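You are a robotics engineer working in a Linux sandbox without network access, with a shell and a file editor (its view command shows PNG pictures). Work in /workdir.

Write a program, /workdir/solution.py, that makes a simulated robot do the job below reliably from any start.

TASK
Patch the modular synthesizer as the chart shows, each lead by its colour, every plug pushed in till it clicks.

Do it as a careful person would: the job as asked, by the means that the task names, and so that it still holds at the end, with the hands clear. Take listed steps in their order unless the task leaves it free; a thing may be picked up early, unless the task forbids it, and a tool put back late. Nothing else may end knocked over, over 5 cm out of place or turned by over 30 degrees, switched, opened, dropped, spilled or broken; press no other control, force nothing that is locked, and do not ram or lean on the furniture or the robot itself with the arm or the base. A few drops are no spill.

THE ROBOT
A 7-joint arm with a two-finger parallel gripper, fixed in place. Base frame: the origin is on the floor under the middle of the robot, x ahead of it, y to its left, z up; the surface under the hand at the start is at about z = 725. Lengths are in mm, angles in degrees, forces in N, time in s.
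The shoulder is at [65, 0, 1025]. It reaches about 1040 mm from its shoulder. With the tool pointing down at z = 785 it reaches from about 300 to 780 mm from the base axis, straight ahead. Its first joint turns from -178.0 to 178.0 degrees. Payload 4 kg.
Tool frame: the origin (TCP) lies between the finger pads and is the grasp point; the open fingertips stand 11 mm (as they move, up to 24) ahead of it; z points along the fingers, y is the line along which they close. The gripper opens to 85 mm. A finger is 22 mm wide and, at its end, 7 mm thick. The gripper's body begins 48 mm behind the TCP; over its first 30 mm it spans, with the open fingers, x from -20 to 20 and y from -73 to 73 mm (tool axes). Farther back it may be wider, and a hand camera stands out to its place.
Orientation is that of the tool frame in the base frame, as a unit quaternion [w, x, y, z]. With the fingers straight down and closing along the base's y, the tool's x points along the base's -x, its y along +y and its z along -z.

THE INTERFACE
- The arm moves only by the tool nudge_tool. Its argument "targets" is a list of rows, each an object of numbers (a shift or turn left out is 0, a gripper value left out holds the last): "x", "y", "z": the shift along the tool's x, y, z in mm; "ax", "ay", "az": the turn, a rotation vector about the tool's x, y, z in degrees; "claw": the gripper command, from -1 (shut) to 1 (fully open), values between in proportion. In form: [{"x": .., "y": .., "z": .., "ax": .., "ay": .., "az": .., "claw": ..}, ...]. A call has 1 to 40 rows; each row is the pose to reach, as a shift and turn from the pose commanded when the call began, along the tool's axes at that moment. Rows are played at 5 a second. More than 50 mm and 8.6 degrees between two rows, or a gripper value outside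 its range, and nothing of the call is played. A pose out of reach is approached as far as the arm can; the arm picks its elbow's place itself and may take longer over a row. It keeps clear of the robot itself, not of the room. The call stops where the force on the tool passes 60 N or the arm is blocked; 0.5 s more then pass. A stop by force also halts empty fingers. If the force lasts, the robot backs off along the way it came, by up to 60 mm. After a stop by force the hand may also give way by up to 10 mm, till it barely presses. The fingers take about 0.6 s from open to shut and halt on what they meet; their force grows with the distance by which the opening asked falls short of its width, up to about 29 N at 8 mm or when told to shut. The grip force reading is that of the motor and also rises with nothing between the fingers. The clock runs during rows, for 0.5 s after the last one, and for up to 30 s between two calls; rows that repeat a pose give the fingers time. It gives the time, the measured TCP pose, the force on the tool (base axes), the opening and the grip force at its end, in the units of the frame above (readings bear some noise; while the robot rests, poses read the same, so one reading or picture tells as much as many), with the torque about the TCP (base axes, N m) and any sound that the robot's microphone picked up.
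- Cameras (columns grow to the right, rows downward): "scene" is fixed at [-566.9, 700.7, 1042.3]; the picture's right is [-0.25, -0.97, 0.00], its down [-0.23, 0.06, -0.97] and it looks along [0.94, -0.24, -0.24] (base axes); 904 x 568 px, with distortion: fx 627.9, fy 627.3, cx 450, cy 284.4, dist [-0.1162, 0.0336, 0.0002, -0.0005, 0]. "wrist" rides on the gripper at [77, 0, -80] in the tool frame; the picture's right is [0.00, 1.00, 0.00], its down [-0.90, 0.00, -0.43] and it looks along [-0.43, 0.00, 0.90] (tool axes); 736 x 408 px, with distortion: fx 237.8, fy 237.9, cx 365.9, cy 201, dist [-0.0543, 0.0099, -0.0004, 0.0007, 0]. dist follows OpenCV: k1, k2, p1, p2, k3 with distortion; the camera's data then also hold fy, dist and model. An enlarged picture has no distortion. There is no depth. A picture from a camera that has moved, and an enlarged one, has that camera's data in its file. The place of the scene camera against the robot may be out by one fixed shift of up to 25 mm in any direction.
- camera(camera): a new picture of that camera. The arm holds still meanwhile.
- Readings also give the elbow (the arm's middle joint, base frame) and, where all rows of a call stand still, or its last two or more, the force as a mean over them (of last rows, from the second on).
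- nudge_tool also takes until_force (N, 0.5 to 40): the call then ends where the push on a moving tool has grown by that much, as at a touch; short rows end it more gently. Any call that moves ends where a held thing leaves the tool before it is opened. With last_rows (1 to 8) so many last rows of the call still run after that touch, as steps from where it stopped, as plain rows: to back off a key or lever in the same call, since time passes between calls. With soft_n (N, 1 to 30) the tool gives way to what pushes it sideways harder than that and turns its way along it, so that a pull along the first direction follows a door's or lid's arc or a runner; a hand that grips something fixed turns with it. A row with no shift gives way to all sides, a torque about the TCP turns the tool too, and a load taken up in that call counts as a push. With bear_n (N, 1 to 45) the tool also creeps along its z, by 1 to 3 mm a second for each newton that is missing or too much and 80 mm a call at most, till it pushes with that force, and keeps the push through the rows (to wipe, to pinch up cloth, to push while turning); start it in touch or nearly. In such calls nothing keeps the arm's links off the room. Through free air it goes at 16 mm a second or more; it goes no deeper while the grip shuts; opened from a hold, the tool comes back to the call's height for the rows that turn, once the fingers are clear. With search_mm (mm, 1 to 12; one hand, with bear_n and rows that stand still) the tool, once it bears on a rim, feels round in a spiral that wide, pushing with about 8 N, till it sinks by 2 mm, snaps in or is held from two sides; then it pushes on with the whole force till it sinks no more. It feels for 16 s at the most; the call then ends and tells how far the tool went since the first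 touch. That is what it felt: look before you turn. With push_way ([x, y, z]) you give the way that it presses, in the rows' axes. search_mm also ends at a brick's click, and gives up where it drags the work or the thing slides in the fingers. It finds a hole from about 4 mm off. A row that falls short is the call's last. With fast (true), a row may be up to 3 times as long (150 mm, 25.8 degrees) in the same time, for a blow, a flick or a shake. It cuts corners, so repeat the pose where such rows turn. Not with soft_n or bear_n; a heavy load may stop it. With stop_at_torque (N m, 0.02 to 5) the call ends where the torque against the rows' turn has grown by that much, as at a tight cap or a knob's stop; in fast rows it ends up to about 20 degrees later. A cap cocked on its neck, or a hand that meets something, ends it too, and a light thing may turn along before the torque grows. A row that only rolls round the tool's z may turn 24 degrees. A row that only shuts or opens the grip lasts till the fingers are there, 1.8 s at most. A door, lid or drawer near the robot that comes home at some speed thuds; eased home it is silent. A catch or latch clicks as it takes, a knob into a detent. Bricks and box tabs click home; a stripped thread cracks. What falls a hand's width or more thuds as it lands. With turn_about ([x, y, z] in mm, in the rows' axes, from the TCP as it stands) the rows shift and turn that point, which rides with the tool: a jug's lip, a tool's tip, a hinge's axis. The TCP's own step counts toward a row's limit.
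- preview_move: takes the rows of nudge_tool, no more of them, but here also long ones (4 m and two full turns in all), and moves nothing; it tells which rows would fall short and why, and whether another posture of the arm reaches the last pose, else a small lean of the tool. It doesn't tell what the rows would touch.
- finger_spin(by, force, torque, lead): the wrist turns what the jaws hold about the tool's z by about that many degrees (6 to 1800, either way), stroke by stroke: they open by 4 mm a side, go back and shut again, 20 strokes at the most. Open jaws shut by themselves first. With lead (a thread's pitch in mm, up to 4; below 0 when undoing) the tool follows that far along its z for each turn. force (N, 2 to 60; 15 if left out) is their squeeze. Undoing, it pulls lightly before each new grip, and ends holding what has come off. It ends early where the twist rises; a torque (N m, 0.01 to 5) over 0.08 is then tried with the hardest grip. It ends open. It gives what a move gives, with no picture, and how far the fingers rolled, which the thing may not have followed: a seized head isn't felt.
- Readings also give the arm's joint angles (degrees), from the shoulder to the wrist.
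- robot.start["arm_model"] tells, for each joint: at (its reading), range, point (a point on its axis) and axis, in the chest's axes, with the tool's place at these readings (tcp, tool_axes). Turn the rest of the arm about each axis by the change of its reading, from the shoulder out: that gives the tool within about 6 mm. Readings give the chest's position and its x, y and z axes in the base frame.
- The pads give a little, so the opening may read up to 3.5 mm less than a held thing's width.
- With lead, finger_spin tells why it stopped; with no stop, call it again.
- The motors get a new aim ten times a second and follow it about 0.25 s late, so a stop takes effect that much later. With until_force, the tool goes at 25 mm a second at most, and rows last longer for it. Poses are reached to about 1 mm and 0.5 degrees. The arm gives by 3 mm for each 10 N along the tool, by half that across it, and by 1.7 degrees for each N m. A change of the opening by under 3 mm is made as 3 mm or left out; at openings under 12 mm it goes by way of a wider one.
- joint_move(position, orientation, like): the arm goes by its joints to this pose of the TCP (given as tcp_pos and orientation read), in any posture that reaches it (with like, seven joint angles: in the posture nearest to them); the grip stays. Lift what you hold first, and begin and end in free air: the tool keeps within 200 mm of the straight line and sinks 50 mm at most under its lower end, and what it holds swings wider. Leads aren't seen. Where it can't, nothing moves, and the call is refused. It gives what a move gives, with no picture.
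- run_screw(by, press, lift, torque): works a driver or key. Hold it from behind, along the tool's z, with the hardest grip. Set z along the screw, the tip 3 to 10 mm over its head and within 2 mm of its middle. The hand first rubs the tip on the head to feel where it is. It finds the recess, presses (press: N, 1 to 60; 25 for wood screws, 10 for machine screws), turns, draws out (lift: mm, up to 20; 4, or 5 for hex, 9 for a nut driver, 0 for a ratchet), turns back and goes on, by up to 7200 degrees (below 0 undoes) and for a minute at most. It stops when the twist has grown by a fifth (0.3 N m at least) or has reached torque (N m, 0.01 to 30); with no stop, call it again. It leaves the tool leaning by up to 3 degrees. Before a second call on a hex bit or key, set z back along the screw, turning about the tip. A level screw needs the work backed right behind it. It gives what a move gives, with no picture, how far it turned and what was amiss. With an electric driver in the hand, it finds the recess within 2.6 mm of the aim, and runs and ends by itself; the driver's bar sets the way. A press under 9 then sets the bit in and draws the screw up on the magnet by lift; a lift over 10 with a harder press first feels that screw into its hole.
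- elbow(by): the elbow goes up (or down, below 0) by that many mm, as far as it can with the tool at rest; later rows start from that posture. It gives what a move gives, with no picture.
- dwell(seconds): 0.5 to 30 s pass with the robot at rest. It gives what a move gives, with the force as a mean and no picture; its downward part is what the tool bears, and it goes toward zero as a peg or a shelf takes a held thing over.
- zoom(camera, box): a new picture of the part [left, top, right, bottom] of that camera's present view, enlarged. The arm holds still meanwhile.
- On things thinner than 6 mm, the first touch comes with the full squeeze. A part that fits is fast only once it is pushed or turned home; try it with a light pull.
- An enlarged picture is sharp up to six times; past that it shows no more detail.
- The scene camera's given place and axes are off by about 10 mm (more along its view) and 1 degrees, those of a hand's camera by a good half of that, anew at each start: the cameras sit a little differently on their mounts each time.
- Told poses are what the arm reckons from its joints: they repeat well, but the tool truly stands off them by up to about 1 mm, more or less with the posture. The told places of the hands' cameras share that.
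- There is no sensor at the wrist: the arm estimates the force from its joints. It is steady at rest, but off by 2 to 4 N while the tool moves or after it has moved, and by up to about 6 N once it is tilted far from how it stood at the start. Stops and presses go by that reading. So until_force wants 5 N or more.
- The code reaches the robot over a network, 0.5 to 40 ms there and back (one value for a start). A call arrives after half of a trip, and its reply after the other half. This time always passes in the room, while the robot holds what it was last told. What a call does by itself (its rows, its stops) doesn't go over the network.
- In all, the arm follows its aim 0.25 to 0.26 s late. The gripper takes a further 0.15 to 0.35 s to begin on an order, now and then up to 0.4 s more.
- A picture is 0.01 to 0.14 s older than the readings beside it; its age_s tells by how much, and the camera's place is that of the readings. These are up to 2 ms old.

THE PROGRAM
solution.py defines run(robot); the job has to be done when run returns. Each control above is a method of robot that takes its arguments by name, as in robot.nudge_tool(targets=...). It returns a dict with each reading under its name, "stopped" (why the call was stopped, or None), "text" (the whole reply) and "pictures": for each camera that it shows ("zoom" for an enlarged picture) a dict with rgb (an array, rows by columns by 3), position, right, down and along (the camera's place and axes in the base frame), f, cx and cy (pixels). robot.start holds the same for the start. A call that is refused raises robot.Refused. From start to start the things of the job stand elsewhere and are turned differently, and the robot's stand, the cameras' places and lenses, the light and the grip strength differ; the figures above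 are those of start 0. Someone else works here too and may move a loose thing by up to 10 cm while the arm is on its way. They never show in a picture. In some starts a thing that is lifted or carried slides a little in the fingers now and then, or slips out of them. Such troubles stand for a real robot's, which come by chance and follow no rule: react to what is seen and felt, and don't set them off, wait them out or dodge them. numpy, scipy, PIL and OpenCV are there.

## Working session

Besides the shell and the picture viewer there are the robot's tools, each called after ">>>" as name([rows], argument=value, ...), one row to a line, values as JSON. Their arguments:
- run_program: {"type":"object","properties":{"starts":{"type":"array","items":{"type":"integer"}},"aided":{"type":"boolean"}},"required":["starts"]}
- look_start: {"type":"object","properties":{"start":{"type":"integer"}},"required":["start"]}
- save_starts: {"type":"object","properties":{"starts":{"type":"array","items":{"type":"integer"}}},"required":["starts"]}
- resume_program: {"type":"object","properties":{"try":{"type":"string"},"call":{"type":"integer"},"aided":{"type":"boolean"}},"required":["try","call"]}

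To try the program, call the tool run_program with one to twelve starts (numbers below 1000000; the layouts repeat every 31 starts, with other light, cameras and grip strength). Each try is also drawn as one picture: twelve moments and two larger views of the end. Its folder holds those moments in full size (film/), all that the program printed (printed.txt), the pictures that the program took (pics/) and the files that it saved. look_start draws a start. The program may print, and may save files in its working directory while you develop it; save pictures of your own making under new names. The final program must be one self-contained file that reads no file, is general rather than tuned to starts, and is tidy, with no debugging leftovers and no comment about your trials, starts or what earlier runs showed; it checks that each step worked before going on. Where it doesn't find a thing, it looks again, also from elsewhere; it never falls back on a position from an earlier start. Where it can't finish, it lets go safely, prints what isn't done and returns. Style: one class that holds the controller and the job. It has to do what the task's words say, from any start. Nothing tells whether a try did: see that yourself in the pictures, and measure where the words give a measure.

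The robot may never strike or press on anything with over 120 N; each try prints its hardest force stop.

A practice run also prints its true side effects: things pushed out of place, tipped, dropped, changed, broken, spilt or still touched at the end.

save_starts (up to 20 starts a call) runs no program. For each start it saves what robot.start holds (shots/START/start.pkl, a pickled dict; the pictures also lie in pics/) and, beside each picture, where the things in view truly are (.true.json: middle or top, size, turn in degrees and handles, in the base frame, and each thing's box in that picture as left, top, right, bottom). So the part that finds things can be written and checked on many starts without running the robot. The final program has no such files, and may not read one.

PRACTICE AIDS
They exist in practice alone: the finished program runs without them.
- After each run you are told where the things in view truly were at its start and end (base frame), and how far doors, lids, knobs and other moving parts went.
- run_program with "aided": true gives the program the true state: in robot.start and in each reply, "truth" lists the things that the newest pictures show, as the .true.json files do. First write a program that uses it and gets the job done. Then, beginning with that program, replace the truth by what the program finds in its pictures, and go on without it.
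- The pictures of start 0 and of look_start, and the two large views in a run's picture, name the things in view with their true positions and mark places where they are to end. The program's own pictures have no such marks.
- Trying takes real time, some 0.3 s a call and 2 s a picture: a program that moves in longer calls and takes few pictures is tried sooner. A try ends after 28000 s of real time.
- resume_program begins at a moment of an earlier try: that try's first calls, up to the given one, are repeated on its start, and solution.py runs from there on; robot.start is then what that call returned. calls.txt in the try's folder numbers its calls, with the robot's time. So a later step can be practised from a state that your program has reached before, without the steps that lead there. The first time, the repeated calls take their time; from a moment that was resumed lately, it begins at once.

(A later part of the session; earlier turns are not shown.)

```bash
cd /workdir && sed -n 830,1250p core.py
```

```text
                chroma = saturation * value
                like = (np.clip((saturation - 0.17) / 0.2, 0, 1) * np.clip((1.15 - apart / width) / 0.3, 0, 1)
                        * np.clip((chroma - 0.025) / 0.03, 0, 1))
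                like = np.minimum(like, np.clip(2 * chroma / (cv2.dilate(chroma * like, disc(7)) + 1e-3) - 0.5, 0, 1))
            view[colour] = like.astype(np.float32)
        return view[colour]

    @staticmethod
    def outline(middles, ways, eye):
        """Points on the edges of plugs seen from eye, their outward normals, and the part that each lies on."""
        ray = unit(middles - eye)
        side = unit(np.cross(ways, ray))
        ahead, across = np.cross(ray, side), np.cross(ways, side)
        cos, sin = np.sum(ways * ray, 1)[:, None], np.sum(ways * ahead, 1)[:, None]
        t, r, part = np.array([(t, s * r, part) for t, r, part in FLANKS for s in (1, -1)]).T
        points = [t[:, None] * ways[:, None] + r[:, None] * side[:, None]]
        normals, parts = [np.sign(r)[:, None] * side[:, None]], [part]
        for rims, angles, part in CURVES:
            a, b = np.cos(np.radians(angles)), np.sin(np.radians(angles))
            flat = np.maximum(np.hypot(b, a * cos), 1e-6)
            outermost = np.argmax((a * sin)[..., None] * rims[:, 0] + flat[..., None] * rims[:, 1], -1)
            t, r = np.moveaxis(rims[outermost], -1, 0)
            points.append(t[..., None] * ways[:, None] + (r * b / flat)[..., None] * side[:, None]
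                          + (r * a * np.sum(across * ahead, 1)[:, None] / flat)[..., None] * across[:, None])
            normals.append(a[:, None] * ahead[:, None] + b[:, None] * side[:, None])
            parts.append(np.full(len(angles), part))
        for t, r, angles in STEPS:
            a, b = np.cos(np.radians(angles))[:, None], np.sin(np.radians(angles))[:, None]
            points.append(t * ways[:, None] + r * (b * side[:, None] + a * across[:, None]))
            normals.append(unit(a * ahead[:, None] + b * (cos * side)[:, None]))
            parts.append(np.full(len(angles), INNER))
        return middles[:, None] + np.concatenate(points, 1), np.concatenate(normals, 1), np.concatenate(parts)

    def edge_match(self, view, middles, ways, gap):
        """For each point of the plugs' outlines, how clear an edge runs along there, up to 1."""
        if ('edges', gap) not in view:
            width = max(0.8, 0.6 * gap * view['f'] / norm(middles.mean(0) - view['eye']))
            rgb = cv2.GaussianBlur(view['rgb'].astype(np.float32), (0, 0), width)
            slope = (cv2.Sobel(rgb, -1, 1, 0) + 1j * cv2.Sobel(rgb, -1, 0, 1)) * 0.3 * width
            field = (slope ** 2).mean(2) / (rgb.mean(2) + 25) ** 2
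            field /= np.abs(field) + 0.12 ** 2
            view['edges', gap] = np.dstack([field.real, field.imag]).astype(np.float32)
        points, normals, parts = self.outline(middles, ways, view['eye'])
        out = (project(view, points + 0.5 * normals) - project(view, points)) @ [1, 1j] + 1e-9
        return ((sample(view['edges', gap], view, points) @ [1, 1j]) * np.abs(out) ** 2 / out ** 2).real, parts

    def colour_match(self, view, colour, middles, ways, gap):
        """How well the colour fills the plugs' outlines and ends at them."""
        if (colour, gap) not in view:
            scale = view['f'] / norm(middles.mean(0) - view['eye'])
            view[colour, gap] = cv2.GaussianBlur(self.tint(view, colour), (0, 0), max(0.5, 0.7 * gap * scale))
        points, normals, parts = self.outline(middles, ways, view['eye'])
        body = np.isin(parts, (SIDE, FRONT, REAR))
        points, normals = points[:, body], normals[:, body]
        step = sample(view[colour, gap], view, points - gap * normals) - sample(view[colour, gap], view, points + gap * normals)
        inner = middles[:, None] + np.array([7, 2, -3, -8, -16, -21])[:, None] * ways[:, None]
        return 0.8 * step.mean(1) / 0.85 + 0.2 * sample(view[colour, gap], view, inner).mean(1)

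    def plug_match(self, view, colour, middles, ways, gap):
        """How well plugs at these places show in a picture; gap is the width over which edges are judged."""
        edges, parts = self.edge_match(view, middles, ways, gap)
        shape = edges @ PART_WEIGHTS[parts.astype(int)] / PART_WEIGHTS[parts.astype(int)].sum()
        if colour is None:
            return shape
        share = 0.3 if colour == 'white' else 0.55
        return (1 - share) * shape + share * self.colour_match(view, colour, middles, ways, gap)

    def trace_plug(self, view, middle, way, shifts, tilts, reaches=(1.2, 0.8, 0.5, 0.5)):
        """Draws a plug's outline onto the nearest edges; the rows of shifts and tilts are the doubts in its place.

        Gives the middle, the way, and the share of the outline that then lies on edges.
        """
        if 'smooth' not in view:
            view['smooth'] = cv2.GaussianBlur(view['rgb'].astype(np.float32), (0, 0), 1.)
        moves = np.zeros((len(shifts) + len(tilts), 2, 3))
        moves[:len(shifts), 0], moves[len(shifts):, 1] = shifts, tilts
        x = np.zeros(len(moves))
        pixel = norm(middle - view['eye']) / view['f']
        for reach in reaches:
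            places = np.tensordot(x + np.vstack([0 * x, 0.02 * np.eye(len(x))]), moves, 1) + [middle, way]
            points, normals, parts = self.outline(places[:, 0], unit(places[:, 1]), view['eye'])
            ticks = np.arange(-reach - 1.5 * pixel, reach + 1.6 * pixel, pixel / 2)
            along = np.cross(normals[0], unit(middle - view['eye']))
            grid = (points[0][:, None, None] + ticks[:, None, None] * normals[0][:, None, None]
                    + np.array([-0.3, 0, 0.3])[:, None] * along[:, None, None])
            profile = sample(view['smooth'], view, grid).mean(2)
            slope = norm(profile[:, 2:] - profile[:, :-2]) / (profile.mean((1, 2))[:, None] + 25)
            peak = (slope[:, 1:-1] >= slope[:, 2:]) & (slope[:, 1:-1] >= slope[:, :-2])
            k = np.argmax(peak * np.sqrt(slope[:, 1:-1]) * np.exp(-0.5 * (ticks[2:-2] / reach) ** 2), 1)
            a, b, c = (slope[np.arange(len(k)), k + i] for i in range(3))
            offset = ticks[k + 2] + pixel / 4 * np.clip((a - c) / (a - 2 * b + c - 1e-9), -1, 1)
            clear = peak.any(1) * b ** 2 / (b ** 2 + 0.035 ** 2)
            pixels = project(view, points)
            out = (project(view, points[0] + 0.1 * normals[0]) - pixels[0]) * 10
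            jacobian = np.sum((pixels[1:] - pixels[0]) * out, -1).T / 0.02 / np.sum(out * out, -1)[:, None]
            doubt = np.where(parts == INNER, 0.5, 0.05 + 0.4 * pixel + 0.12 * (reach - 0.5))
            step = 0 * x
            for _ in range(5):
                weight = clear / (doubt ** 2 + (offset - jacobian @ step) ** 2) / 2
                step = np.linalg.solve((jacobian.T * weight) @ jacobian + np.eye(len(x)), jacobian.T @ (weight * offset) - x)
            x += step
        on_edge = clear * np.exp(-0.5 * ((offset - jacobian @ step) / (1.5 * doubt)) ** 2)
        middle, way = np.tensordot(x, moves, 1) + [middle, way]
        return middle, unit(way), np.average(on_edge, weights=PART_WEIGHTS[parts.astype(int)])

    def unrest(self, middles, ways):
        """A cost for plugs that would be sunk into their support, and a slight one for those that float."""
        ends = self.support(middles[:, None] + np.array([-11, 10])[:, None] * ways[:, None]) - 6
        return 0.03 * np.maximum(-ends - 0.5, 0).sum(1) + 0.02 * np.tanh(np.abs(ends) / 4).sum(1)

    def fit_plug(self, views, colour, middle, way, shifts, tilts):
        """Moves a loose plug to where it fits the pictures; the rows of shifts and tilts span the search."""
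        random = np.random.default_rng(0)
        mean, spread = np.zeros(5), np.eye(5)

        def place(x):
            return middle + x[..., :3] @ shifts, unit(way + x[..., 3:] @ tilts)

        for gap in (2., 1.2, 0.7):
            spread = spread + np.eye(5) * (0.12 * gap) ** 2
            for _ in range(3):
                x = np.vstack([mean, random.multivariate_normal(mean, spread, 220)])
                score = np.mean([self.plug_match(v, colour, *place(x), gap) for v in views], 0)
                order = np.argsort(self.unrest(*place(x)) - score)[:22]
                weights = np.linspace(1, 0.1, len(order))
                moved = x[order] - mean
                spread = 0.25 * spread + 0.75 * (moved.T * weights) @ moved / weights.sum()
                mean = weights @ x[order] / weights.sum()
        return place(mean)

    def search_plug(self, views, colour, middles):
        """The loose plug that best fits the pictures, sought in every direction from these places."""
        k = np.arange(260) + 0.5
        z, around = np.r_[1 - k / 130, np.zeros(40)], np.r_[k * 2.39996, np.arange(40) * np.pi / 20]
        ways = np.column_stack([np.sqrt(1 - z * z) * np.cos(around), np.sqrt(1 - z * z) * np.sin(around), z])
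        places = (middles[:, None, None] + np.array([-5, 0, 5])[:, None, None] * ways).reshape(-1, 3)
        ways = np.tile(ways, (3 * len(middles), 1))
        score = np.mean([self.plug_match(v, colour, places, ways, 2.) for v in views], 0) - self.unrest(places, ways)
        fits = []
        for _ in range(2):
            k = score.argmax()
            score[ways @ ways[k] > 0.5] = -np.inf
            fits.append(self.refit_plug(views, colour, places[k], ways[k], 2.))
        return max(fits, key=lambda fit: fit[2].mean() - self.unrest(fit[0][None], fit[1][None])[0])

    def refit_plug(self, views, colour, middle, way, spread):
        """Middle and way of a loose plug near the given ones, and how well it shows in each picture."""
        sight = frame(middle - views[0]['eye'], views[0]['axes'][:, 0]).T
        tilts = frame(way, np.roll(way, 1) + 0.3)[:, :2].T
        middle, way = self.fit_plug(views, colour, middle, way, spread * sight * [[1], [1], [2]], 0.08 * spread * tilts)
        tilts = frame(way, np.roll(way, 1) + 0.3)[:, :2].T
        depth, tilt = (0.8, 0.03) if len(views) > 1 else (3, 0.06)
        fits = [self.trace_plug(v, middle, way, sight * [[1], [1], [depth]], tilt * tilts) for v in views]
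        match = [np.sqrt(share * max(self.plug_match(v, colour, m[None], w[None], 0.7)[0], 0))
                 for v, (m, w, share) in zip(views, fits)]
        return fits[0][0], fits[0][1], np.array(match)

    def hand_mask(self, view):
        """1 where the picture isn't covered by the fingers."""
        p, r = view['pose']
        mask = np.ones(view['rgb'].shape[:2], np.uint8)
        for low, high in hand_boxes(view['opening'])[:7] + [[-2], [2]]:
            corners = np.stack(np.meshgrid(*zip(low, high)), -1).reshape(-1, 3)
            pixels = np.clip(project(view, p + corners @ r.T), -5000, 5000).astype(np.int32)
            cv2.fillConvexPoly(mask, cv2.convexHull(pixels), 0)
        return mask

    def thick_places(self, view, colour):
        """Where the colour is as thick as a plug: (likeness, place if resting, place by its size), likeliest first."""
        thick = cv2.distanceTransform(np.uint8(self.tint(view, colour) > 0.5) * self.hand_mask(view), cv2.DIST_L2, 5)
        thick = cv2.GaussianBlur(thick, (0, 0), 0.4 + view['f'] / 600)
        scale = view['f'] / max(self.table_place(view['eye'])[2], 80)
        j, i = np.nonzero((thick == cv2.dilate(thick, disc(int(8 * scale) | 1))) & (thick > 1.5))
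        if not len(i):
            return []
        order = np.argsort(-thick[j, i])[:400]
        sight, size = rays(view, np.column_stack([i, j])[order]), thick[j, i][order] / view['f']
        depth = np.full(len(sight), 40.)
        for _ in range(25):
            points = view['eye'] + depth[:, None] * sight
            depth += (np.minimum(self.support(points), self.chart_distance(points) + 4) - 6) / norm(sight)
        u, v, w = self.table_place(points).T
        likely = (size * depth > 3.3) & (size * depth < 12) & (np.abs(u) < 440) & (np.abs(v) < 330)
        likely &= self.chart_distance(points) > 3
        for jack in (jack for jack, c in self.plugged.items() if c == colour):
            likely &= norm(np.cross(self.on_panel(JACKS[jack] + 12 * UP) - view['eye'], unit(sight))) > 12
        tilt, around = (a.ravel() for a in np.meshgrid([0, -0.7, 0.7], np.arange(24) * np.pi / 12))
        ways = np.tile(np.column_stack([np.cos(tilt) * np.cos(around), np.cos(tilt) * np.sin(around), np.sin(tilt)]), (3, 1))
        slides = np.repeat([-5, 0, 5], len(tilt))[:, None] * ways
        doubt = 0.1 * (v < -230) + 0.1 * ((np.abs(np.abs(u) - 158) < 12) & (np.abs(v - 18) < 88) & (w > 12))
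        places = []
        for k in np.nonzero(likely)[0][:80]:
            match = self.plug_match(view, colour, points[k] + slides, ways, 2.)
            places.append((match.max() - doubt[k], points[k] + slides[match.argmax()],
                           view['eye'] + sight[k] * min(depth[k], 6 / size[k])))
        places.sort(key=lambda place: -place[0])
        return [a for k, a in enumerate(places) if a[0] > 0.28 and all(norm(a[1] - b[1]) > 18 for b in places[:k])]

    def laid_flat(self, view, colour, middle, way):
        """The plug as it would lie flat on the table along the same lines of sight, and how well that fits."""
        ends = np.array([middle + 15 * way, middle - 15 * way]) - view['eye']
        ends = view['eye'] + ends * (self.on_table([0, 0, 6]) - view['eye'])[2] / ends[:, 2:]
        middle, way = ends.mean(0), unit(ends[0] - ends[1])
        side = np.cross(UP, way)
        middle, way, share = self.trace_plug(view, middle, way, [1.5 * way, side, 0.5 * UP], [0.04 * side])
        return middle, way, np.sqrt(share * max(self.plug_match(view, colour, middle[None], way[None], 0.7)[0], 0))

    def examine(self, colour, point, reach=22.):
        """Looks closely at a place; gives the loose plug of this colour that shows there, or None."""
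        view = self.close_up(point, 53 + reach)
        sight = unit(point - view['eye'])
        places = [place for place in self.thick_places(view, colour) if norm(np.cross(place[1] - view['eye'], sight)) < reach]
        for _, resting, by_size in places[:2] or [(0, point, point - 12 * sight)]:
            middle, way, (match,) = self.search_plug([view], colour, np.array([resting, by_size]))
            lying = self.laid_flat(view, colour, middle, way)
            flat = lying[2] > max(match - 0.03, 0.68) and self.support(lying[0]) > 4
            if flat:
                middle, way, match = lying
            self.show('examine_' + colour, view, [(match, middle, way)])
            if match > (0.5 if places else 0.58) and not self.in_a_jack(middle, way):
                return dict(colour=colour, middle=middle, way=way, match=match, flat=flat, views=[view])
        return None

    def in_a_jack(self, middle, way):
        """Whether a plug seen at this place is one of those that stand in the panel."""
        return way @ self.normal() < -0.7 and any(norm(self.on_panel(JACKS[jack] + 15 * UP) - middle) < 14
                                                  for jack in self.plugged)

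    def survey(self):
        """Takes a wide picture and notes where loose plugs seem to be."""
        self.overview = self.picture()
        for colour in self.patch:
            new = [place[:2] for place in self.thick_places(self.overview, colour)]
            old = [(0.9 * like, place) for like, place in self.loose.get(colour, [])
                   if all(norm(place - other) > 25 for _, other in new)]
            self.loose[colour] = sorted(new + old, key=lambda hint: -hint[0])[:4]

    def plugs_in_sight(self, colour):
        self.survey()
        places = self.thick_places(self.overview, colour)[:6]
        self.show('survey_' + colour, self.overview, marks=[place[1] for place in places])
        found = []
        for _, resting, _ in places:
            if len(found) + list(self.plugged.values()).count(colour) < 2:
                plug = self.examine(colour, resting)
                if plug and all(norm(plug['middle'] - other['middle']) > 11 for other in found):
                    found.append(plug)
        self.note('in sight', colour, [p[0] for p in places], [(p['match'], p['flat'], self.table_place(p['middle']), p['way'] @ level_axes(self.yaw)) for p in found])
        return found

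    def cross_sights(self, plug, view):
        """Fits a plug to its last picture and to this one, whatever its distance in the former."""
        first = plug['views'][0]
        along = plug['middle'] + np.arange(-24, 61, 3.)[:, None] * unit(first['eye'] - plug['middle'])
        thick = cv2.distanceTransform(np.uint8(self.tint(view, plug['colour']) > 0.5), cv2.DIST_L2, 5)
        likely = sample(thick, view, along) * (self.support(along) > 2)
        return self.search_plug([view, first], plug['colour'], np.array([plug['middle'], along[likely.argmax()]]))

    def confirm(self, plug):
        """Looks at a plug from a second side, and places it by both pictures."""
        ray = unit(plug['views'][0]['eye'] - plug['middle'])
        if not self.look_at(plug['middle'], 250, lambda t, r: 3 * np.maximum(28 - between(t, ray), 0)
                            + 30 * np.abs(t @ plug['way'])):
            return False
        view = self.close_up(plug['middle'], 80)
        middle, way, match = self.cross_sights(plug, view)
        self.note('confirm', match, self.table_place(middle), way @ level_axes(self.yaw))
        self.show('confirm_' + plug['colour'], view, [(match[0], middle, way)])
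        if match.min() < 0.45 or self.in_a_jack(middle, way):
            return False
        plug.update(middle=middle, way=way, match=match.min(), views=[view, plug['views'][0]])
        return True

    def look_again(self, plug):
        """Places a plug anew by a picture from where the hand is; tells whether it still shows."""
        colour, view = plug['colour'], self.close_up(plug['middle'], 60)
        views = [view] + plug['views'][:2]
        middle, way, match = self.refit_plug(views, colour, plug['middle'], plug['way'], 1.)
        if match.min() < 0.58:
            middle, way, match = max((middle, way, match), self.cross_sights(plug, view), key=lambda fit: fit[2].min())
        lying = self.laid_flat(view, colour, middle, way)
        if norm(lying[0] - middle) < 2 and between(lying[1], way) < 5:
            middle, way = lying[:2]
        self.note('hover', match, lying[2], self.table_place(middle), way @ level_axes(self.yaw), self.joints())
        self.show('hover_' + colour, view, [(match[0], middle, way)])
        moved = self.examine(colour, plug['middle'], 40.) if match.min() < 0.5 else None
        if moved and moved['match'] > match[0]:
            self.note('moved', moved['match'], self.table_place(moved['middle']), moved['way'] @ level_axes(self.yaw))
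            plug.update(moved)
            return True
        plug.update(middle=middle, way=way, views=views)
        return match[0] > 0.45

    def has_moved(self, plug):
        """Whether a plug between the open fingers clearly isn't where it was; if so, it is placed anew."""
        colour, view = plug['colour'], self.close_up(plug['middle'], 55)
        kept = self.refit_plug([view], colour, plug['middle'], plug['way'], 0.3)
        middle, way, match = self.refit_plug([view], colour, plug['middle'], plug['way'], 3.) if kept[2][0] < 0.6 else kept
        self.note('straddling', kept[2], match, (middle - plug['middle']) @ self.aim[1], between(way, plug['way']))
        self.show('straddle_' + colour, view, [(match[0], middle, way)])
        if match[0] < max(kept[2][0] + 0.08, 0.55):
            return False
        shift, swing = (middle - plug['middle']) @ self.aim[1], (way - plug['way']) @ self.aim[1]
        moved = norm(shift * [1, 0.6, 1]) > 3 or norm(swing * [1, 0.6, 1]) > 0.21
        plug.update(middle=middle, way=way, views=[view])
        return moved

    def trace_cable(self, views, colour, start, way, length):
        """Points along a cable from start on, 8 mm apart, and how clearly two of the pictures show each of them."""
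        ridges = []
        for view in views:
            tint, scale = self.tint(view, colour), view['f'] / norm(start - view['eye'])
            ridge = cv2.GaussianBlur(tint, (0, 0), 1.3 * scale) - 0.5 * cv2.GaussianBlur(tint, (0, 0), 5 * scale)
            ridges.append(np.where(self.hand_mask(view), ridge, 0.2).astype(np.float32))
        bend, around = np.radians([(0, 0)] + [(b, a) for b in (9, 20, 32) for a in range(0, 360, 30)]).T
        bends = np.column_stack([np.sin(bend) * np.cos(around), np.sin(bend) * np.sin(around), np.cos(bend)])
        paths = start + np.mgrid[-2:3:2, -2:3:2, -2:3:2].reshape(3, -1).T[:, None]
        ways, score = np.tile(way, (len(paths), 1)), np.zeros(len(paths))
        for _ in range(int(length / 8)):
            onward = bends @ np.swapaxes(frame(ways, np.roll(ways, 1, -1) + 0.3), 1, 2)
            steps = paths[:, -1, None, None] + np.array([4, 8])[:, None] * onward[:, :, None]
            seen = np.array([sample(ridge, view, steps, 0.2).mean(2)
                             * np.minimum(norm(np.cross(onward, unit(steps[:, :, 0] - view['eye']))) / 0.6, 1)
                             for ridge, view in zip(ridges, views)])
            total = (score[:, None] + seen.sum(0) + 2 * seen.min(0) - 2 * bend ** 2
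                     - 0.3 * np.maximum(1 - self.support(steps[:, :, 1]), 0)).ravel()
            order = np.argsort(-total)[:3000]
            ends = steps[:, :, 1].reshape(-1, 3)[order]
            best = np.sort(np.unique(np.round(ends / 2), axis=0, return_index=True)[1])[:250]
            paths = np.concatenate([paths[order[best] // len(bends)], ends[best, None]], 1)
            ways, score = onward.reshape(-1, 3)[order[best]], total[order[best]]
        return paths[0], np.sort([sample(ridge, view, paths[0]) for ridge, view in zip(ridges, views)], 0)[-2]

    def find_plugs(self, colour):
        """Yields lists of the loose plugs of a colour, as seen from one place after another."""
        hints = [place for like, place in self.loose.get(colour, [])[:2] if like > 0.4]
        if len(hints) == 2 and norm(hints[0] - hints[1]) < 150:
            hints = [np.mean(hints, 0)]
        stations = [self.on_table([u, v, 20]) for u, v in ((0, -110), (-230, 0), (230, 0), (-190, -160), (190, -160),
                                                           (0, 30), (-250, 130), (250, 130))]
        last = hints[0] if hints else self.origin
        for place in hints + sorted(stations, key=lambda station: norm(station - last)):
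            if self.look_at(place, 310):
                yield self.plugs_in_sight(colour)

    def clutter(self, view, points, colours):
        """Whether a picture shows a lead of one of these colours at each point."""
        on_table = self.support(points) > self.table_place(points)[..., 2] - 1
        return np.any([(sample(self.tint(view, c), view, points) > 0.9) & (on_table | (c != 'white')) for c in colours], 0)

    def covered(self, plug):
        """How far other leads lie over a plug or where the fingertips would come down beside it, from 0 to 1."""
        way, side = plug['way'], unit(np.cross(plug['way'], UP + 1e-3))
        others = [c for c in self.patch if c != plug['colour']]
        beside = sheet(plug['middle'] - 3 * UP, way, side, np.arange(-13., 3), np.r_[-17:-9, 10:18])
        over = sheet(plug['middle'] + 4 * UP, way, side, np.arange(-20., 13), np.arange(-3., 4))
        return min(1, 4 * sum(self.clutter(plug['views'][0], grid, colours).mean()
                              for grid, colours in ((beside, self.patch), (over, others))))

    # ---- Choosing how to hold a plug

    @staticmethod
    def in_hand(angle):
        """Middle and way of a plug in the tool's axes, when the fingers meet it at this angle from behind.

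        The fingertips' lower corner stands 5 mm beyond the plug's axis, so just clear of a table.
        """
        sin, cos = np.sin(np.radians(angle)), np.cos(np.radians(angle))
        way = np.array([sin, 0, cos])
        side = 1 if angle <= 90 else -1
        return [-11 * side, 0, 24] + 5 * np.array([cos, 0, -sin]) + (11.5 * side - 5 * cos / sin) * way, way

    @staticmethod
    def holding(held, middle, axes):
        """The tool's poses that put a held plug at middle, with its way as the z and the hand's y as the y of axes."""
        r = axes @ frame(held[1], np.cross([0, 1., 0], held[1])).T
        return middle - r @ held[0], r

    def grasps(self, plug, angles):
        """Tool poses that take the plug, the poses from which they are approached, and the holds."""
        way, middle = plug['way'], plug['middle']
        roll = np.radians(np.r_[np.arange(0, 360, 15.), -18, -12, -8, -4, 4, 8, 12, 18])
        level = frame(way, UP + 1e-3)
        tops = np.vstack([np.cos(roll)[:, None] * level[:, 0] + np.sin(roll)[:, None] * level[:, 1], self.normal()])
        out = []
        for angle in angles:
            held = self.in_hand(abs(angle))
            p, r = self.holding(held, middle, frame(way, tops))
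            if angle < 0:
                r = r * [-1, -1, 1]
                held = held[0] * [-1, 1, 1], held[1] * [-1, 1, 1]
            room = self.room(p, r, OPEN)
            backs = unit(frame(way, tops)[..., 0] - r[..., 2])
            for k in np.nonzero(room > -4.4)[0]:
                grasp = p[k] + frame(way, tops[k])[:, 0] * np.clip(0.8 - room[k], 0, 3.4)
                cost = 10 * max(0.5 - room[k], 0) + 0.1 * between(tops[k], UP)
                out.append(dict(p=grasp, r=r[k], hover=grasp + 55 * backs[k], held=held, cost=cost, angle=angle))
        if not out:
            return []
        p, hover, r = (np.array([g[key] for g in out]) for key in ('p', 'hover', 'r'))
        q, reach = self.posture(p, r, self.joints())
        free = np.minimum(self.room(p, r, OPEN), self.room(hover, r, OPEN)) > -1.2
        reach += self.brushing(p, r, OPEN) + 0.3 * self.postures(hover, r)[1].min(1)
        for g, q, reach, free in zip(out, q, reach, free):
            g.update(q=q, cost=g['cost'] + reach if free else np.inf)
        return sorted((g for g in out if np.isfinite(g['cost'])), key=lambda g: g['cost'])

    def seatings(self, jack, held, r_now, near):
        """The ways of setting a held plug into a jack, the cheapest first."""
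        n, axes = self.normal(), panel_axes(self.yaw)
        lean = np.radians(np.arange(0, 360, 10.))
        tops = np.cos(lean)[:, None] * axes[:, 0] + np.sin(lean)[:, None] * axes[:, 1]
        p, r = self.holding(held, self.on_panel(JACKS[jack]) + (TIP - SEATED) * n, frame(-n, tops))
        q, cost = self.posture(p, r, near)
        way = r_now @ held[1]
        untwisted = turn(unit(np.cross(way, -n)) * np.radians(between(way, -n))) @ r_now
        twist = between(r[..., 1], untwisted[:, 1])
        tip = self.on_panel(JACKS[jack]) + 10 * n
        sight = unit(p + r @ self.told_mount[0] + (10 + SEATED) * n - tip)[:, None]
        hidden = 5 * np.maximum(6 - self.clearance(tip + sight * np.arange(15, 130, 6)[:, None]).min(1), 0)
        for other in self.plugged:
```

```bash
cd /workdir && sed -n 1250,1560p core.py
```

```text
        for other in self.plugged:
            mast = self.on_panel(JACKS[other] + np.arange(5, 60, 6)[:, None] * UP) - tip
            aside = norm(mast - sight * np.maximum(np.sum(mast * sight, -1, keepdims=True), 0)).min(1)
            hidden += 3 * np.maximum(12 - aside, 0)
        cost += (0.2 * twist + hidden + self.brushing(p, r, OPEN) + 0.3 * self.postures(p + 100 * n, r)[1].min(1)
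                 + np.where(self.room(p, r, OPEN) > 0, 0, np.inf))
        return [dict(jack=jack, p=p[k], r=r[k], q=q[k], cost=cost[k], lean=np.degrees(lean[k]), twist=twist[k])
                for k in np.argsort(cost) if np.isfinite(cost[k])]

    def way_to_jack(self, start, near, seating):
        above = seating['p'] + 95 * self.normal(), seating['r']
        return self.route(start, near, above, seating['q'], HOLDING)

    def direct_plans(self, plug, jacks, near=None):
        """(cost, grasp, seating) for the grasps from which a plug can go straight into one of the jacks.

        With near, only those in which the fingers close about along that line.
        """
        grasps = [(g['cost'] + STEEPNESS[g['angle']] + self.tried_before(plug, g), g) for g in self.grasps(plug, STEEPNESS)
                  if near is None or between(g['r'][:, 1], near) < 35]
        plans = []
        for cost, grasp in sorted(grasps, key=lambda pair: pair[0])[:5]:
            for jack in jacks:
                far = 0.1 * norm(self.on_panel(JACKS[jack]) - plug['middle'])
                plans += [(cost + far + seating['cost'], grasp, seating)
                          for seating in self.seatings(jack, grasp['held'], grasp['r'], grasp['q'])[:7:3]]
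        return sorted(plans, key=lambda plan: plan[0])[:12]

    def indirect_plans(self, plug, near=None):
        """(cost, grasp, None) for the grasps from which a plug has to be laid down and gripped anew."""
        plans = [(120 + g['cost'] + 0.2 * abs(abs(g['angle']) - 75) + 30 * (g['angle'] < 0) + self.tried_before(plug, g), g, None)
                 for g in self.grasps(plug, FROM_ABOVE) if near is None or between(g['r'][:, 1], near) < 35]
        return sorted(plans, key=lambda plan: plan[0])[:8]

    def tried_before(self, plug, grasp):
        """A cost for earlier grasps of this plug that came to nothing, the more so for those like this one."""
        return sum(20 + 45 * (norm(rotvec(r.T @ grasp['r'])) < 0.45)
                   for middle, r in self.tried if norm(middle - plug['middle']) < 25)

    def goes_on(self, colour, grasp, seating, q):
        """Whether the arm could get on from a grasp, made with these joint angles, to a seating or else to the table."""
        lifted = grasp['p'] + 50 * UP, grasp['r']
        if seating:
            onward = self.way_to_jack(lifted, q, seating)
            return self.can_follow(q, lifted, onward and onward + [(seating['p'], seating['r'])]) is not None
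        return self.way_to_table(colour, grasp['held'], lifted, q) is not None

    def resting_places(self, colour, held, start, near):
        """Tool poses and postures that lay a held plug on the table where it is easy to take again, the best first."""
        middle, way = start[0] + start[1] @ held[0], start[1] @ held[1]
        u, v, heading = (a.ravel() for a in np.meshgrid(np.arange(-320, 321, 32.), np.arange(-150, 120, 25.),
                                                        np.arange(24) * np.pi / 12))
        middles = self.on_table(np.column_stack([u, v, 0 * u + 7]))
        ways = np.column_stack([np.cos(heading), np.sin(heading), 0 * u])
        cost = 0.15 * norm(middles - middle) + 0.2 * between(ways, way)
        for before, _ in self.tried:
            cost += 0.5 * np.maximum(50 - norm(middles - before), 0)
        for jack in (jack for jack, c in self.plugged.items() if c == colour):
            cost += np.maximum(norm(middles - 60 * ways - self.on_panel(JACKS[jack] + 50 * UP)) - 210, 0)
        body = middles[:, None] + np.array([-45, -30, -15, 0, 15, 30])[:, None] * ways[:, None]
        cost[self.clearance(body + 20 * UP).min(1) < 24] = np.inf
        cost += np.maximum(-160 - self.table_place(body)[..., 1].min(1), 0) + 2.5 * len(self.plugged) * (np.abs(u) < 190)
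        if self.tether is None:
            cost += 0.6 * np.maximum(-190 - self.table_place(middles - 140 * ways)[:, 1], 0)
        best = np.argsort(cost)[:900]
        middles, ways, cost = middles[best], ways[best], cost[best]
        beside = (middles[:, None, None] + np.arange(-20, 21, 4)[:, None] * ways[:, None, None]
                  + np.arange(-20, 21, 4)[:, None, None] * np.cross(ways, UP)[:, None, None])
        others = [c for c in self.patch if c != colour]
        cost += 200 * self.clutter(self.overview, beside - 4 * UP, others).mean((1, 2))
        for swung in (-0.3, 0.3):
            p, r = self.holding(self.in_hand(33), middles, frame(ways @ about_z(swung), UP))
            cost += 0.4 * self.postures(p, r)[1].min(1) + 10 * np.maximum(0.5 - self.room(p, r, OPEN), 0)
        p, r = self.holding(held, middles, frame(ways, np.sign(held[1][0]) * UP))
        p[:, 2] += np.clip(1 - self.room(p, r, OPEN), 0, 12)
        q, reach = self.posture(p, r, near)
        cost += reach + np.where(self.room(p, r, OPEN) > 0, 0, np.inf)
        return [(cost[k], p[k], r[k], q[k]) for k in np.argsort(cost)[np.r_[:32:4, 32:300:30]] if np.isfinite(cost[k])]

    def way_to_table(self, colour, held, start, near):
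        """A path to just over a place where the held plug can be laid down, and the pose that lays it there."""
        for cost, p, r, q in self.resting_places(colour, held, start, near):
            path = self.route(start, near, (p + 35 * UP - 25 * r @ held[1], r), q, HOLDING)
            if self.can_follow(near, start, path and path + [(p, r)]) is not None:
                self.note('   to table', cost, self.table_place(p), r @ held[1] @ level_axes(self.yaw))
                return path, (p, r)
        return None

    # ---- Taking a plug

    def holds(self):
        """Whether the fingers are shut on a plug's barrel."""
        return 9 < self.reading['opening'] < 13.5

    def go_over(self, colour, plans):
        """Goes to the hovering pose of the cheapest plan that the arm can carry out; gives its grasp, or None."""
        for cost, grasp, seating in sorted(plans, key=lambda plan: plan[0]):
            there = self.route(self.aim, self.joints(), (grasp['hover'], grasp['r']), grasp['q'], OPEN)
            q = self.can_follow(self.joints(), self.aim, there and there + [(grasp['p'], grasp['r'])])
            if q is not None and self.goes_on(colour, grasp, seating, q) and self.travel(there):
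                self.raise_elbow()
                self.note('plan', cost, grasp['angle'], grasp['q'], seating and (seating['jack'], seating['lean'], seating['twist']))
                if self.in_reach([(grasp['p'], grasp['r'])]):
                    return grasp
        return None

    def nearest_grasp(self, plug, angle):
        """The grasp of the plug, at about this angle, that is most like the way the hand stands; or None."""
        def swing(grasp):
            return np.degrees(norm(rotvec(self.aim[1].T @ grasp['r'])))

        angles = [a for a in {*STEEPNESS, *FROM_ABOVE} if abs(a - angle) <= 15]
        return min((g for g in self.grasps(plug, angles) if swing(g) < 35), default=None,
                   key=lambda g: g['cost'] + swing(g) + abs(g['angle'] - angle))

    def descend(self, grasp):
        """Brings the open fingers down to a grasp, feeling for what is in the way; tells whether they got there."""
        back = unit(grasp['hover'] - grasp['p'])
        near = grasp['p'] + back * np.clip((self.aim[0] - grasp['p']) @ back, 20, 38)
        arrived = self.move((near, grasp['r']), step=18) and self.move((grasp['p'], grasp['r']), step=5, settle=1, until_force=12)
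        self.note('at grasp', (self.pose()[0] - grasp['p']) @ level_axes(self.yaw), self.force())
        return arrived or norm(self.pose()[0] - grasp['p']) < 3.5

    def skim(self, grasp):
        """Goes to a grasp near by, the fingers astride the lead and just clear of what it lies on."""
        p, r = (np.array(part) for part in zip(*self.rows(self.aim, [(grasp['p'], grasp['r'])], 12, 6)))
        p[:, 2] += np.clip(2 - self.room(p, r, OPEN), 0, 12)
        path = list(zip(p, r)) + [(grasp['p'], grasp['r'])]
        if self.room(p, r, OPEN).min() > -1 and self.can_follow(self.joints(), self.aim, path) is not None and self.in_reach(path):
            self.move(*path, settle=1, until_force=16)
        self.note('skimmed', grasp['angle'], (self.pose()[0] - grasp['p']) @ level_axes(self.yaw), self.force())
        return self.off((grasp['p'], grasp['r'])) < 9

    def straddle(self, plug, grasp):
        """Brings the open fingers astride a plug: straight down or, if something lies beside it, along its lead."""
        for along in (0, -30, 30):
            offset = along * unit(plug['way'] * [1, 1, 0])
            aside = dict(grasp, p=grasp['p'] + offset, hover=grasp['hover'] + offset)
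            if along and (self.room(aside['p'][None], grasp['r'][None], OPEN)[0] < -1.2
                          or not self.in_reach([(aside['p'], grasp['r'])])):
                continue
            if self.descend(aside):
                return not along or self.skim(grasp)
            self.shift(22 * unit(grasp['hover'] - grasp['p']), step=12)
        return False

    def lift(self, plug, grasp):
        """Shuts the fingers that stand astride a plug, and lifts it. Gives the hold, or None."""
        for _ in range(2):
            if not self.has_moved(plug):
                break
            grasp = self.nearest_grasp(plug, grasp['angle'])
            if grasp is None or not self.skim(grasp):
                return None
        p, r = self.pose()
        self.fingers(0)
        self.note('shut', self.reading['opening'], self.reading['finger_force'])
        held = r.T @ (plug['middle'] - p) * [1, 0, 1], unit(r.T @ plug['way'] * [1, 0, 1]), 0.
        if not 1.5 < self.reading['opening'] < 13.5:
            return None
        self.shift(50 * UP, step=18, settle=1)
        return self.look_at_held(plug['colour'], held)[0] if self.holds() else held

    def take(self, plug, jacks):
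        """Takes a loose plug by its barrel or, if there is no way to, by its cable. Gives the hold, or None."""
        colour = plug['colour']
        for _ in range(3):
            plans = self.direct_plans(plug, jacks) + self.indirect_plans(plug)
            grasp = self.go_over(colour, [plan for plan in plans if plan[0] + 50 * self.covered(plug) < 240])
            if grasp is None:
                break
            self.tried.append((plug['middle'], grasp['r']))
            if not self.look_again(plug):
                return None
            grasp = self.nearest_grasp(plug, grasp['angle'])
            if grasp:
                return self.lift(plug, grasp) if self.straddle(plug, grasp) else None
        self.tried = self.tried[-1:]
        return self.take_cable(colour, plug['middle'] - 23 * plug['way'], -plug['way'], plug)

    def take_cable(self, colour, start, way, plug=None):
        """Pinches the cable that leaves start along way: near its loose plug, or, if that is unseen, far along it.

        Gives a hold for where the loose plug seems to be, or None.
        """
        middle = start + 40 * way if plug else self.on_table([self.table_place(start)[0], -70, 50])
        views = []

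        def unlike_before(towards, r):
            return (sum(3 * np.maximum(30 - between(towards, view['eye'] - middle), 0) for view in views)
                    + 40 * np.maximum(-r[..., 0] @ way, 0))

        for _ in range(3):
            if self.look_at(middle, 270, unlike_before, above=20.):
                views.append(self.close_up(middle, 240) if plug else self.picture())
        if len(views) < 2:
            return None
        points, clear = self.trace_cable(views, colour, start, way, 150 if plug else 340)
        self.note('CABLE', clear, self.table_place(points[::3]))
        [self.show('cable_%d' % i, v, dots=points) for i, v in enumerate(views)]  #dev
        others, plans = [c for c in self.patch if c != colour], []
        for k in range(1 if plug else 12, len(points) - 1, 2):
            if clear[k - 1:k + 2].mean() < 0.25 or clear[:k + 1].mean() < 0.2:
                continue
            along = unit(points[k - 1] - points[k + 1]) * (1 if plug else -1)
            end = plug['middle'] if plug else points[k] + 60 * along
            piece = dict(middle=points[k] + 3 * along - UP * np.clip(self.support(points[k]) - 5, 0, 5), way=along)
            beside = sheet(points[k], along, unit(np.cross(along, UP)), np.arange(-11., 12), np.arange(-16., 17))
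            crowded = min(self.clutter(view, beside, others).mean() for view in views)
            for grasp in self.grasps(piece, (65, 90, 115, -90))[:3]:
                chord = grasp['r'].T @ (end - points[k]) * [1, 0, 1]
                grasp['held'] = grasp['r'].T @ (end - grasp['p']), unit(chord), 0.
                plans.append((grasp['cost'] + (3 if plug else -3) * k + 300 * crowded + 30 * (grasp['angle'] < 0)
                              + self.tried_before(piece, grasp), grasp, None))
        grasp = self.go_over(colour, sorted(plans, key=lambda plan: plan[0])[:10])
        if grasp is None:
            return None
        self.tried.append((grasp['p'] + 19 * grasp['r'][:, 2], grasp['r']))
        if not self.descend(grasp) or not 1.5 < self.fingers(0) < 13.5:
            self.note('pinch failed', self.reading['opening'])
            return None
        self.note('pinched', self.reading['opening'])
        self.shift(50 * UP, step=18, settle=1)
        return grasp['held']

    def lay_down(self, colour, held):
        """Lays the held plug on the table or, if there is no way to, on what is below; tells whether it is on the table."""
        self.raise_elbow()
        way = self.way_to_table(colour, held, self.aim, self.joints())
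        there = way is not None and self.travel(way[0], 25, 7)
        if there:
            self.raise_elbow()
            self.move((way[1][0] + 12 * UP, way[1][1]), way[1], step=5, settle=1, until_force=11)
            there = self.off(way[1]) < 12
        else:
            p, r = self.aim[0] - np.arange(0, 300, 4.)[:, None] * UP, self.aim[1]
            free = np.cumprod(self.room(p, np.tile(r, (len(p), 1, 1)), OPEN) > 2).sum()
            self.move((p[max(free - 1, 0)], r), step=5, until_force=11)
        self.note('laid', there, self.table_place(self.pose()[0] + self.pose()[1] @ held[0]), self.force())
        self.loose[colour] = [(1., self.pose()[0] + self.pose()[1] @ held[0])]
        return there

    def regrip(self, colour, jacks, held):
        """Lays the held plug down and takes it again from behind; the fingers stay round it. Gives the hold, or None."""
        by_barrel = self.holds()
        if not self.lay_down(colour, held):
            return None
        self.fingers(CAGE if by_barrel else OPEN)
        p, r = self.pose()
        middle = p + r @ held[0]
        if by_barrel:
            plug = dict(colour=colour, middle=middle + UP * (6 - self.table_place(middle)[2]),
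                        way=unit(np.cross(r[:, 1], UP)) * np.sign(np.cross(r[:, 1], UP) @ r @ held[1]))
        else:
            plug = self.examine(colour, middle, 45.)
        self.note('REGRIP', plug and (plug.get('match'), self.table_place(plug['middle']), plug['way'] @ level_axes(self.yaw)))
        if not plug:
            return None
        for _, grasp, seating in self.direct_plans(plug, jacks, r[:, 1]) + self.indirect_plans(plug, r[:, 1]):
            q = self.can_follow(self.joints(), self.aim, [(grasp['p'], grasp['r'])])
            if q is not None and self.goes_on(colour, grasp, seating, q) and self.in_reach([(grasp['p'], grasp['r'])]):
                self.tried.append((plug['middle'], grasp['r']))
                return self.lift(plug, grasp) if self.skim(grasp) else None
        return None

    def fit_held(self, view, colour, middle, way, y):
        """Where a picture shows the plug that was last at this place between the pads, which close along y.

        Gives its middle, its way, and how well it shows. If it shows well nowhere, it is left where it was.
        """
        across = unit(np.cross(y, way))
        tinted = None if colour == 'white' else colour

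        def merit(fit):
            return fit[2] + self.plug_match(view, tinted, fit[0][None], fit[1][None], 0.8)[0]

        best = kept = self.trace_plug(view, middle, way, [0.3 * way, 0.2 * across, 0.4 * y], [0.008 * across, 0.01 * y])
        highest = merit(kept) + 0.12
        near = np.arange(-9, 12.1, 0.75), np.arange(-36, 55, 3), [0], [-0.6, 0, 0.6]
        wide = np.arange(-20, 12.1, 1.), np.arange(-40, 81, 4), np.array([-18, -13, -8, -4, 0, 4, 8, 13, 18]), [0]
        for ranges, gap, skewing in ((near, 0.8, 0.02), (wide, 1., 0.05)):
            slide, tilt, skew, side = (a.reshape(-1, 1) for a in np.meshgrid(*ranges))
            ways = unit(np.cos(np.radians(tilt)) * way + np.sin(np.radians(tilt)) * across + np.radians(skew) * y)
            middles = middle - 6 * way + (6 + slide) * ways + side * y
            score = self.plug_match(view, tinted, middles, ways, gap)
            score -= 0.04 * np.sqrt(np.abs(slide) / 3 + np.abs(tilt) / 8.6)[:, 0]
            for _ in range(3):
                k = score.argmax()
                aside = unit(np.cross(y, ways[k]))
                fit = self.trace_plug(view, middles[k], ways[k], [2 * ways[k], 1.2 * aside, 0.6 * y], [0.08 * aside, skewing * y])
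                if merit(fit) - 0.002 * between(fit[1], way) > highest:
                    best, highest = fit, merit(fit) - 0.002 * between(fit[1], way)
                score[norm(middles + TIP * ways - middles[k] - TIP * ways[k]) < 3] = -np.inf
            if best[2] > 0.6:
                break
        return best if best[2] > 0.5 else kept

    def look_at_held(self, colour, held):
        """The hold as a picture shows it (the plug's middle and way, and how well it shows), and the picture."""
        p, r = self.pose()
        view = self.close_up(p + r @ (held[0] + 3 * held[1]), 58)
        middle, way, match = self.fit_held(view, colour, p + r @ held[0], r @ held[1], r[:, 1])
        now = r.T @ (middle - p), r.T @ way, match
        self.note('held', match, 'tip', now[0] + TIP * now[1], 'angle', np.degrees(np.arctan2(now[1][0], now[1][2])), np.degrees(now[1][1]), 'was', held[0] + TIP * held[1], np.degrees(np.arctan2(held[1][0], held[1][2])))
        self.show('held_' + colour, view, [(match, middle, way)])
        return now, view

    # ---- Plugging in

    def fit_for_jack(self, held):
        """Whether the plug stands far enough and straight enough out of the fingers to be plugged in."""
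```

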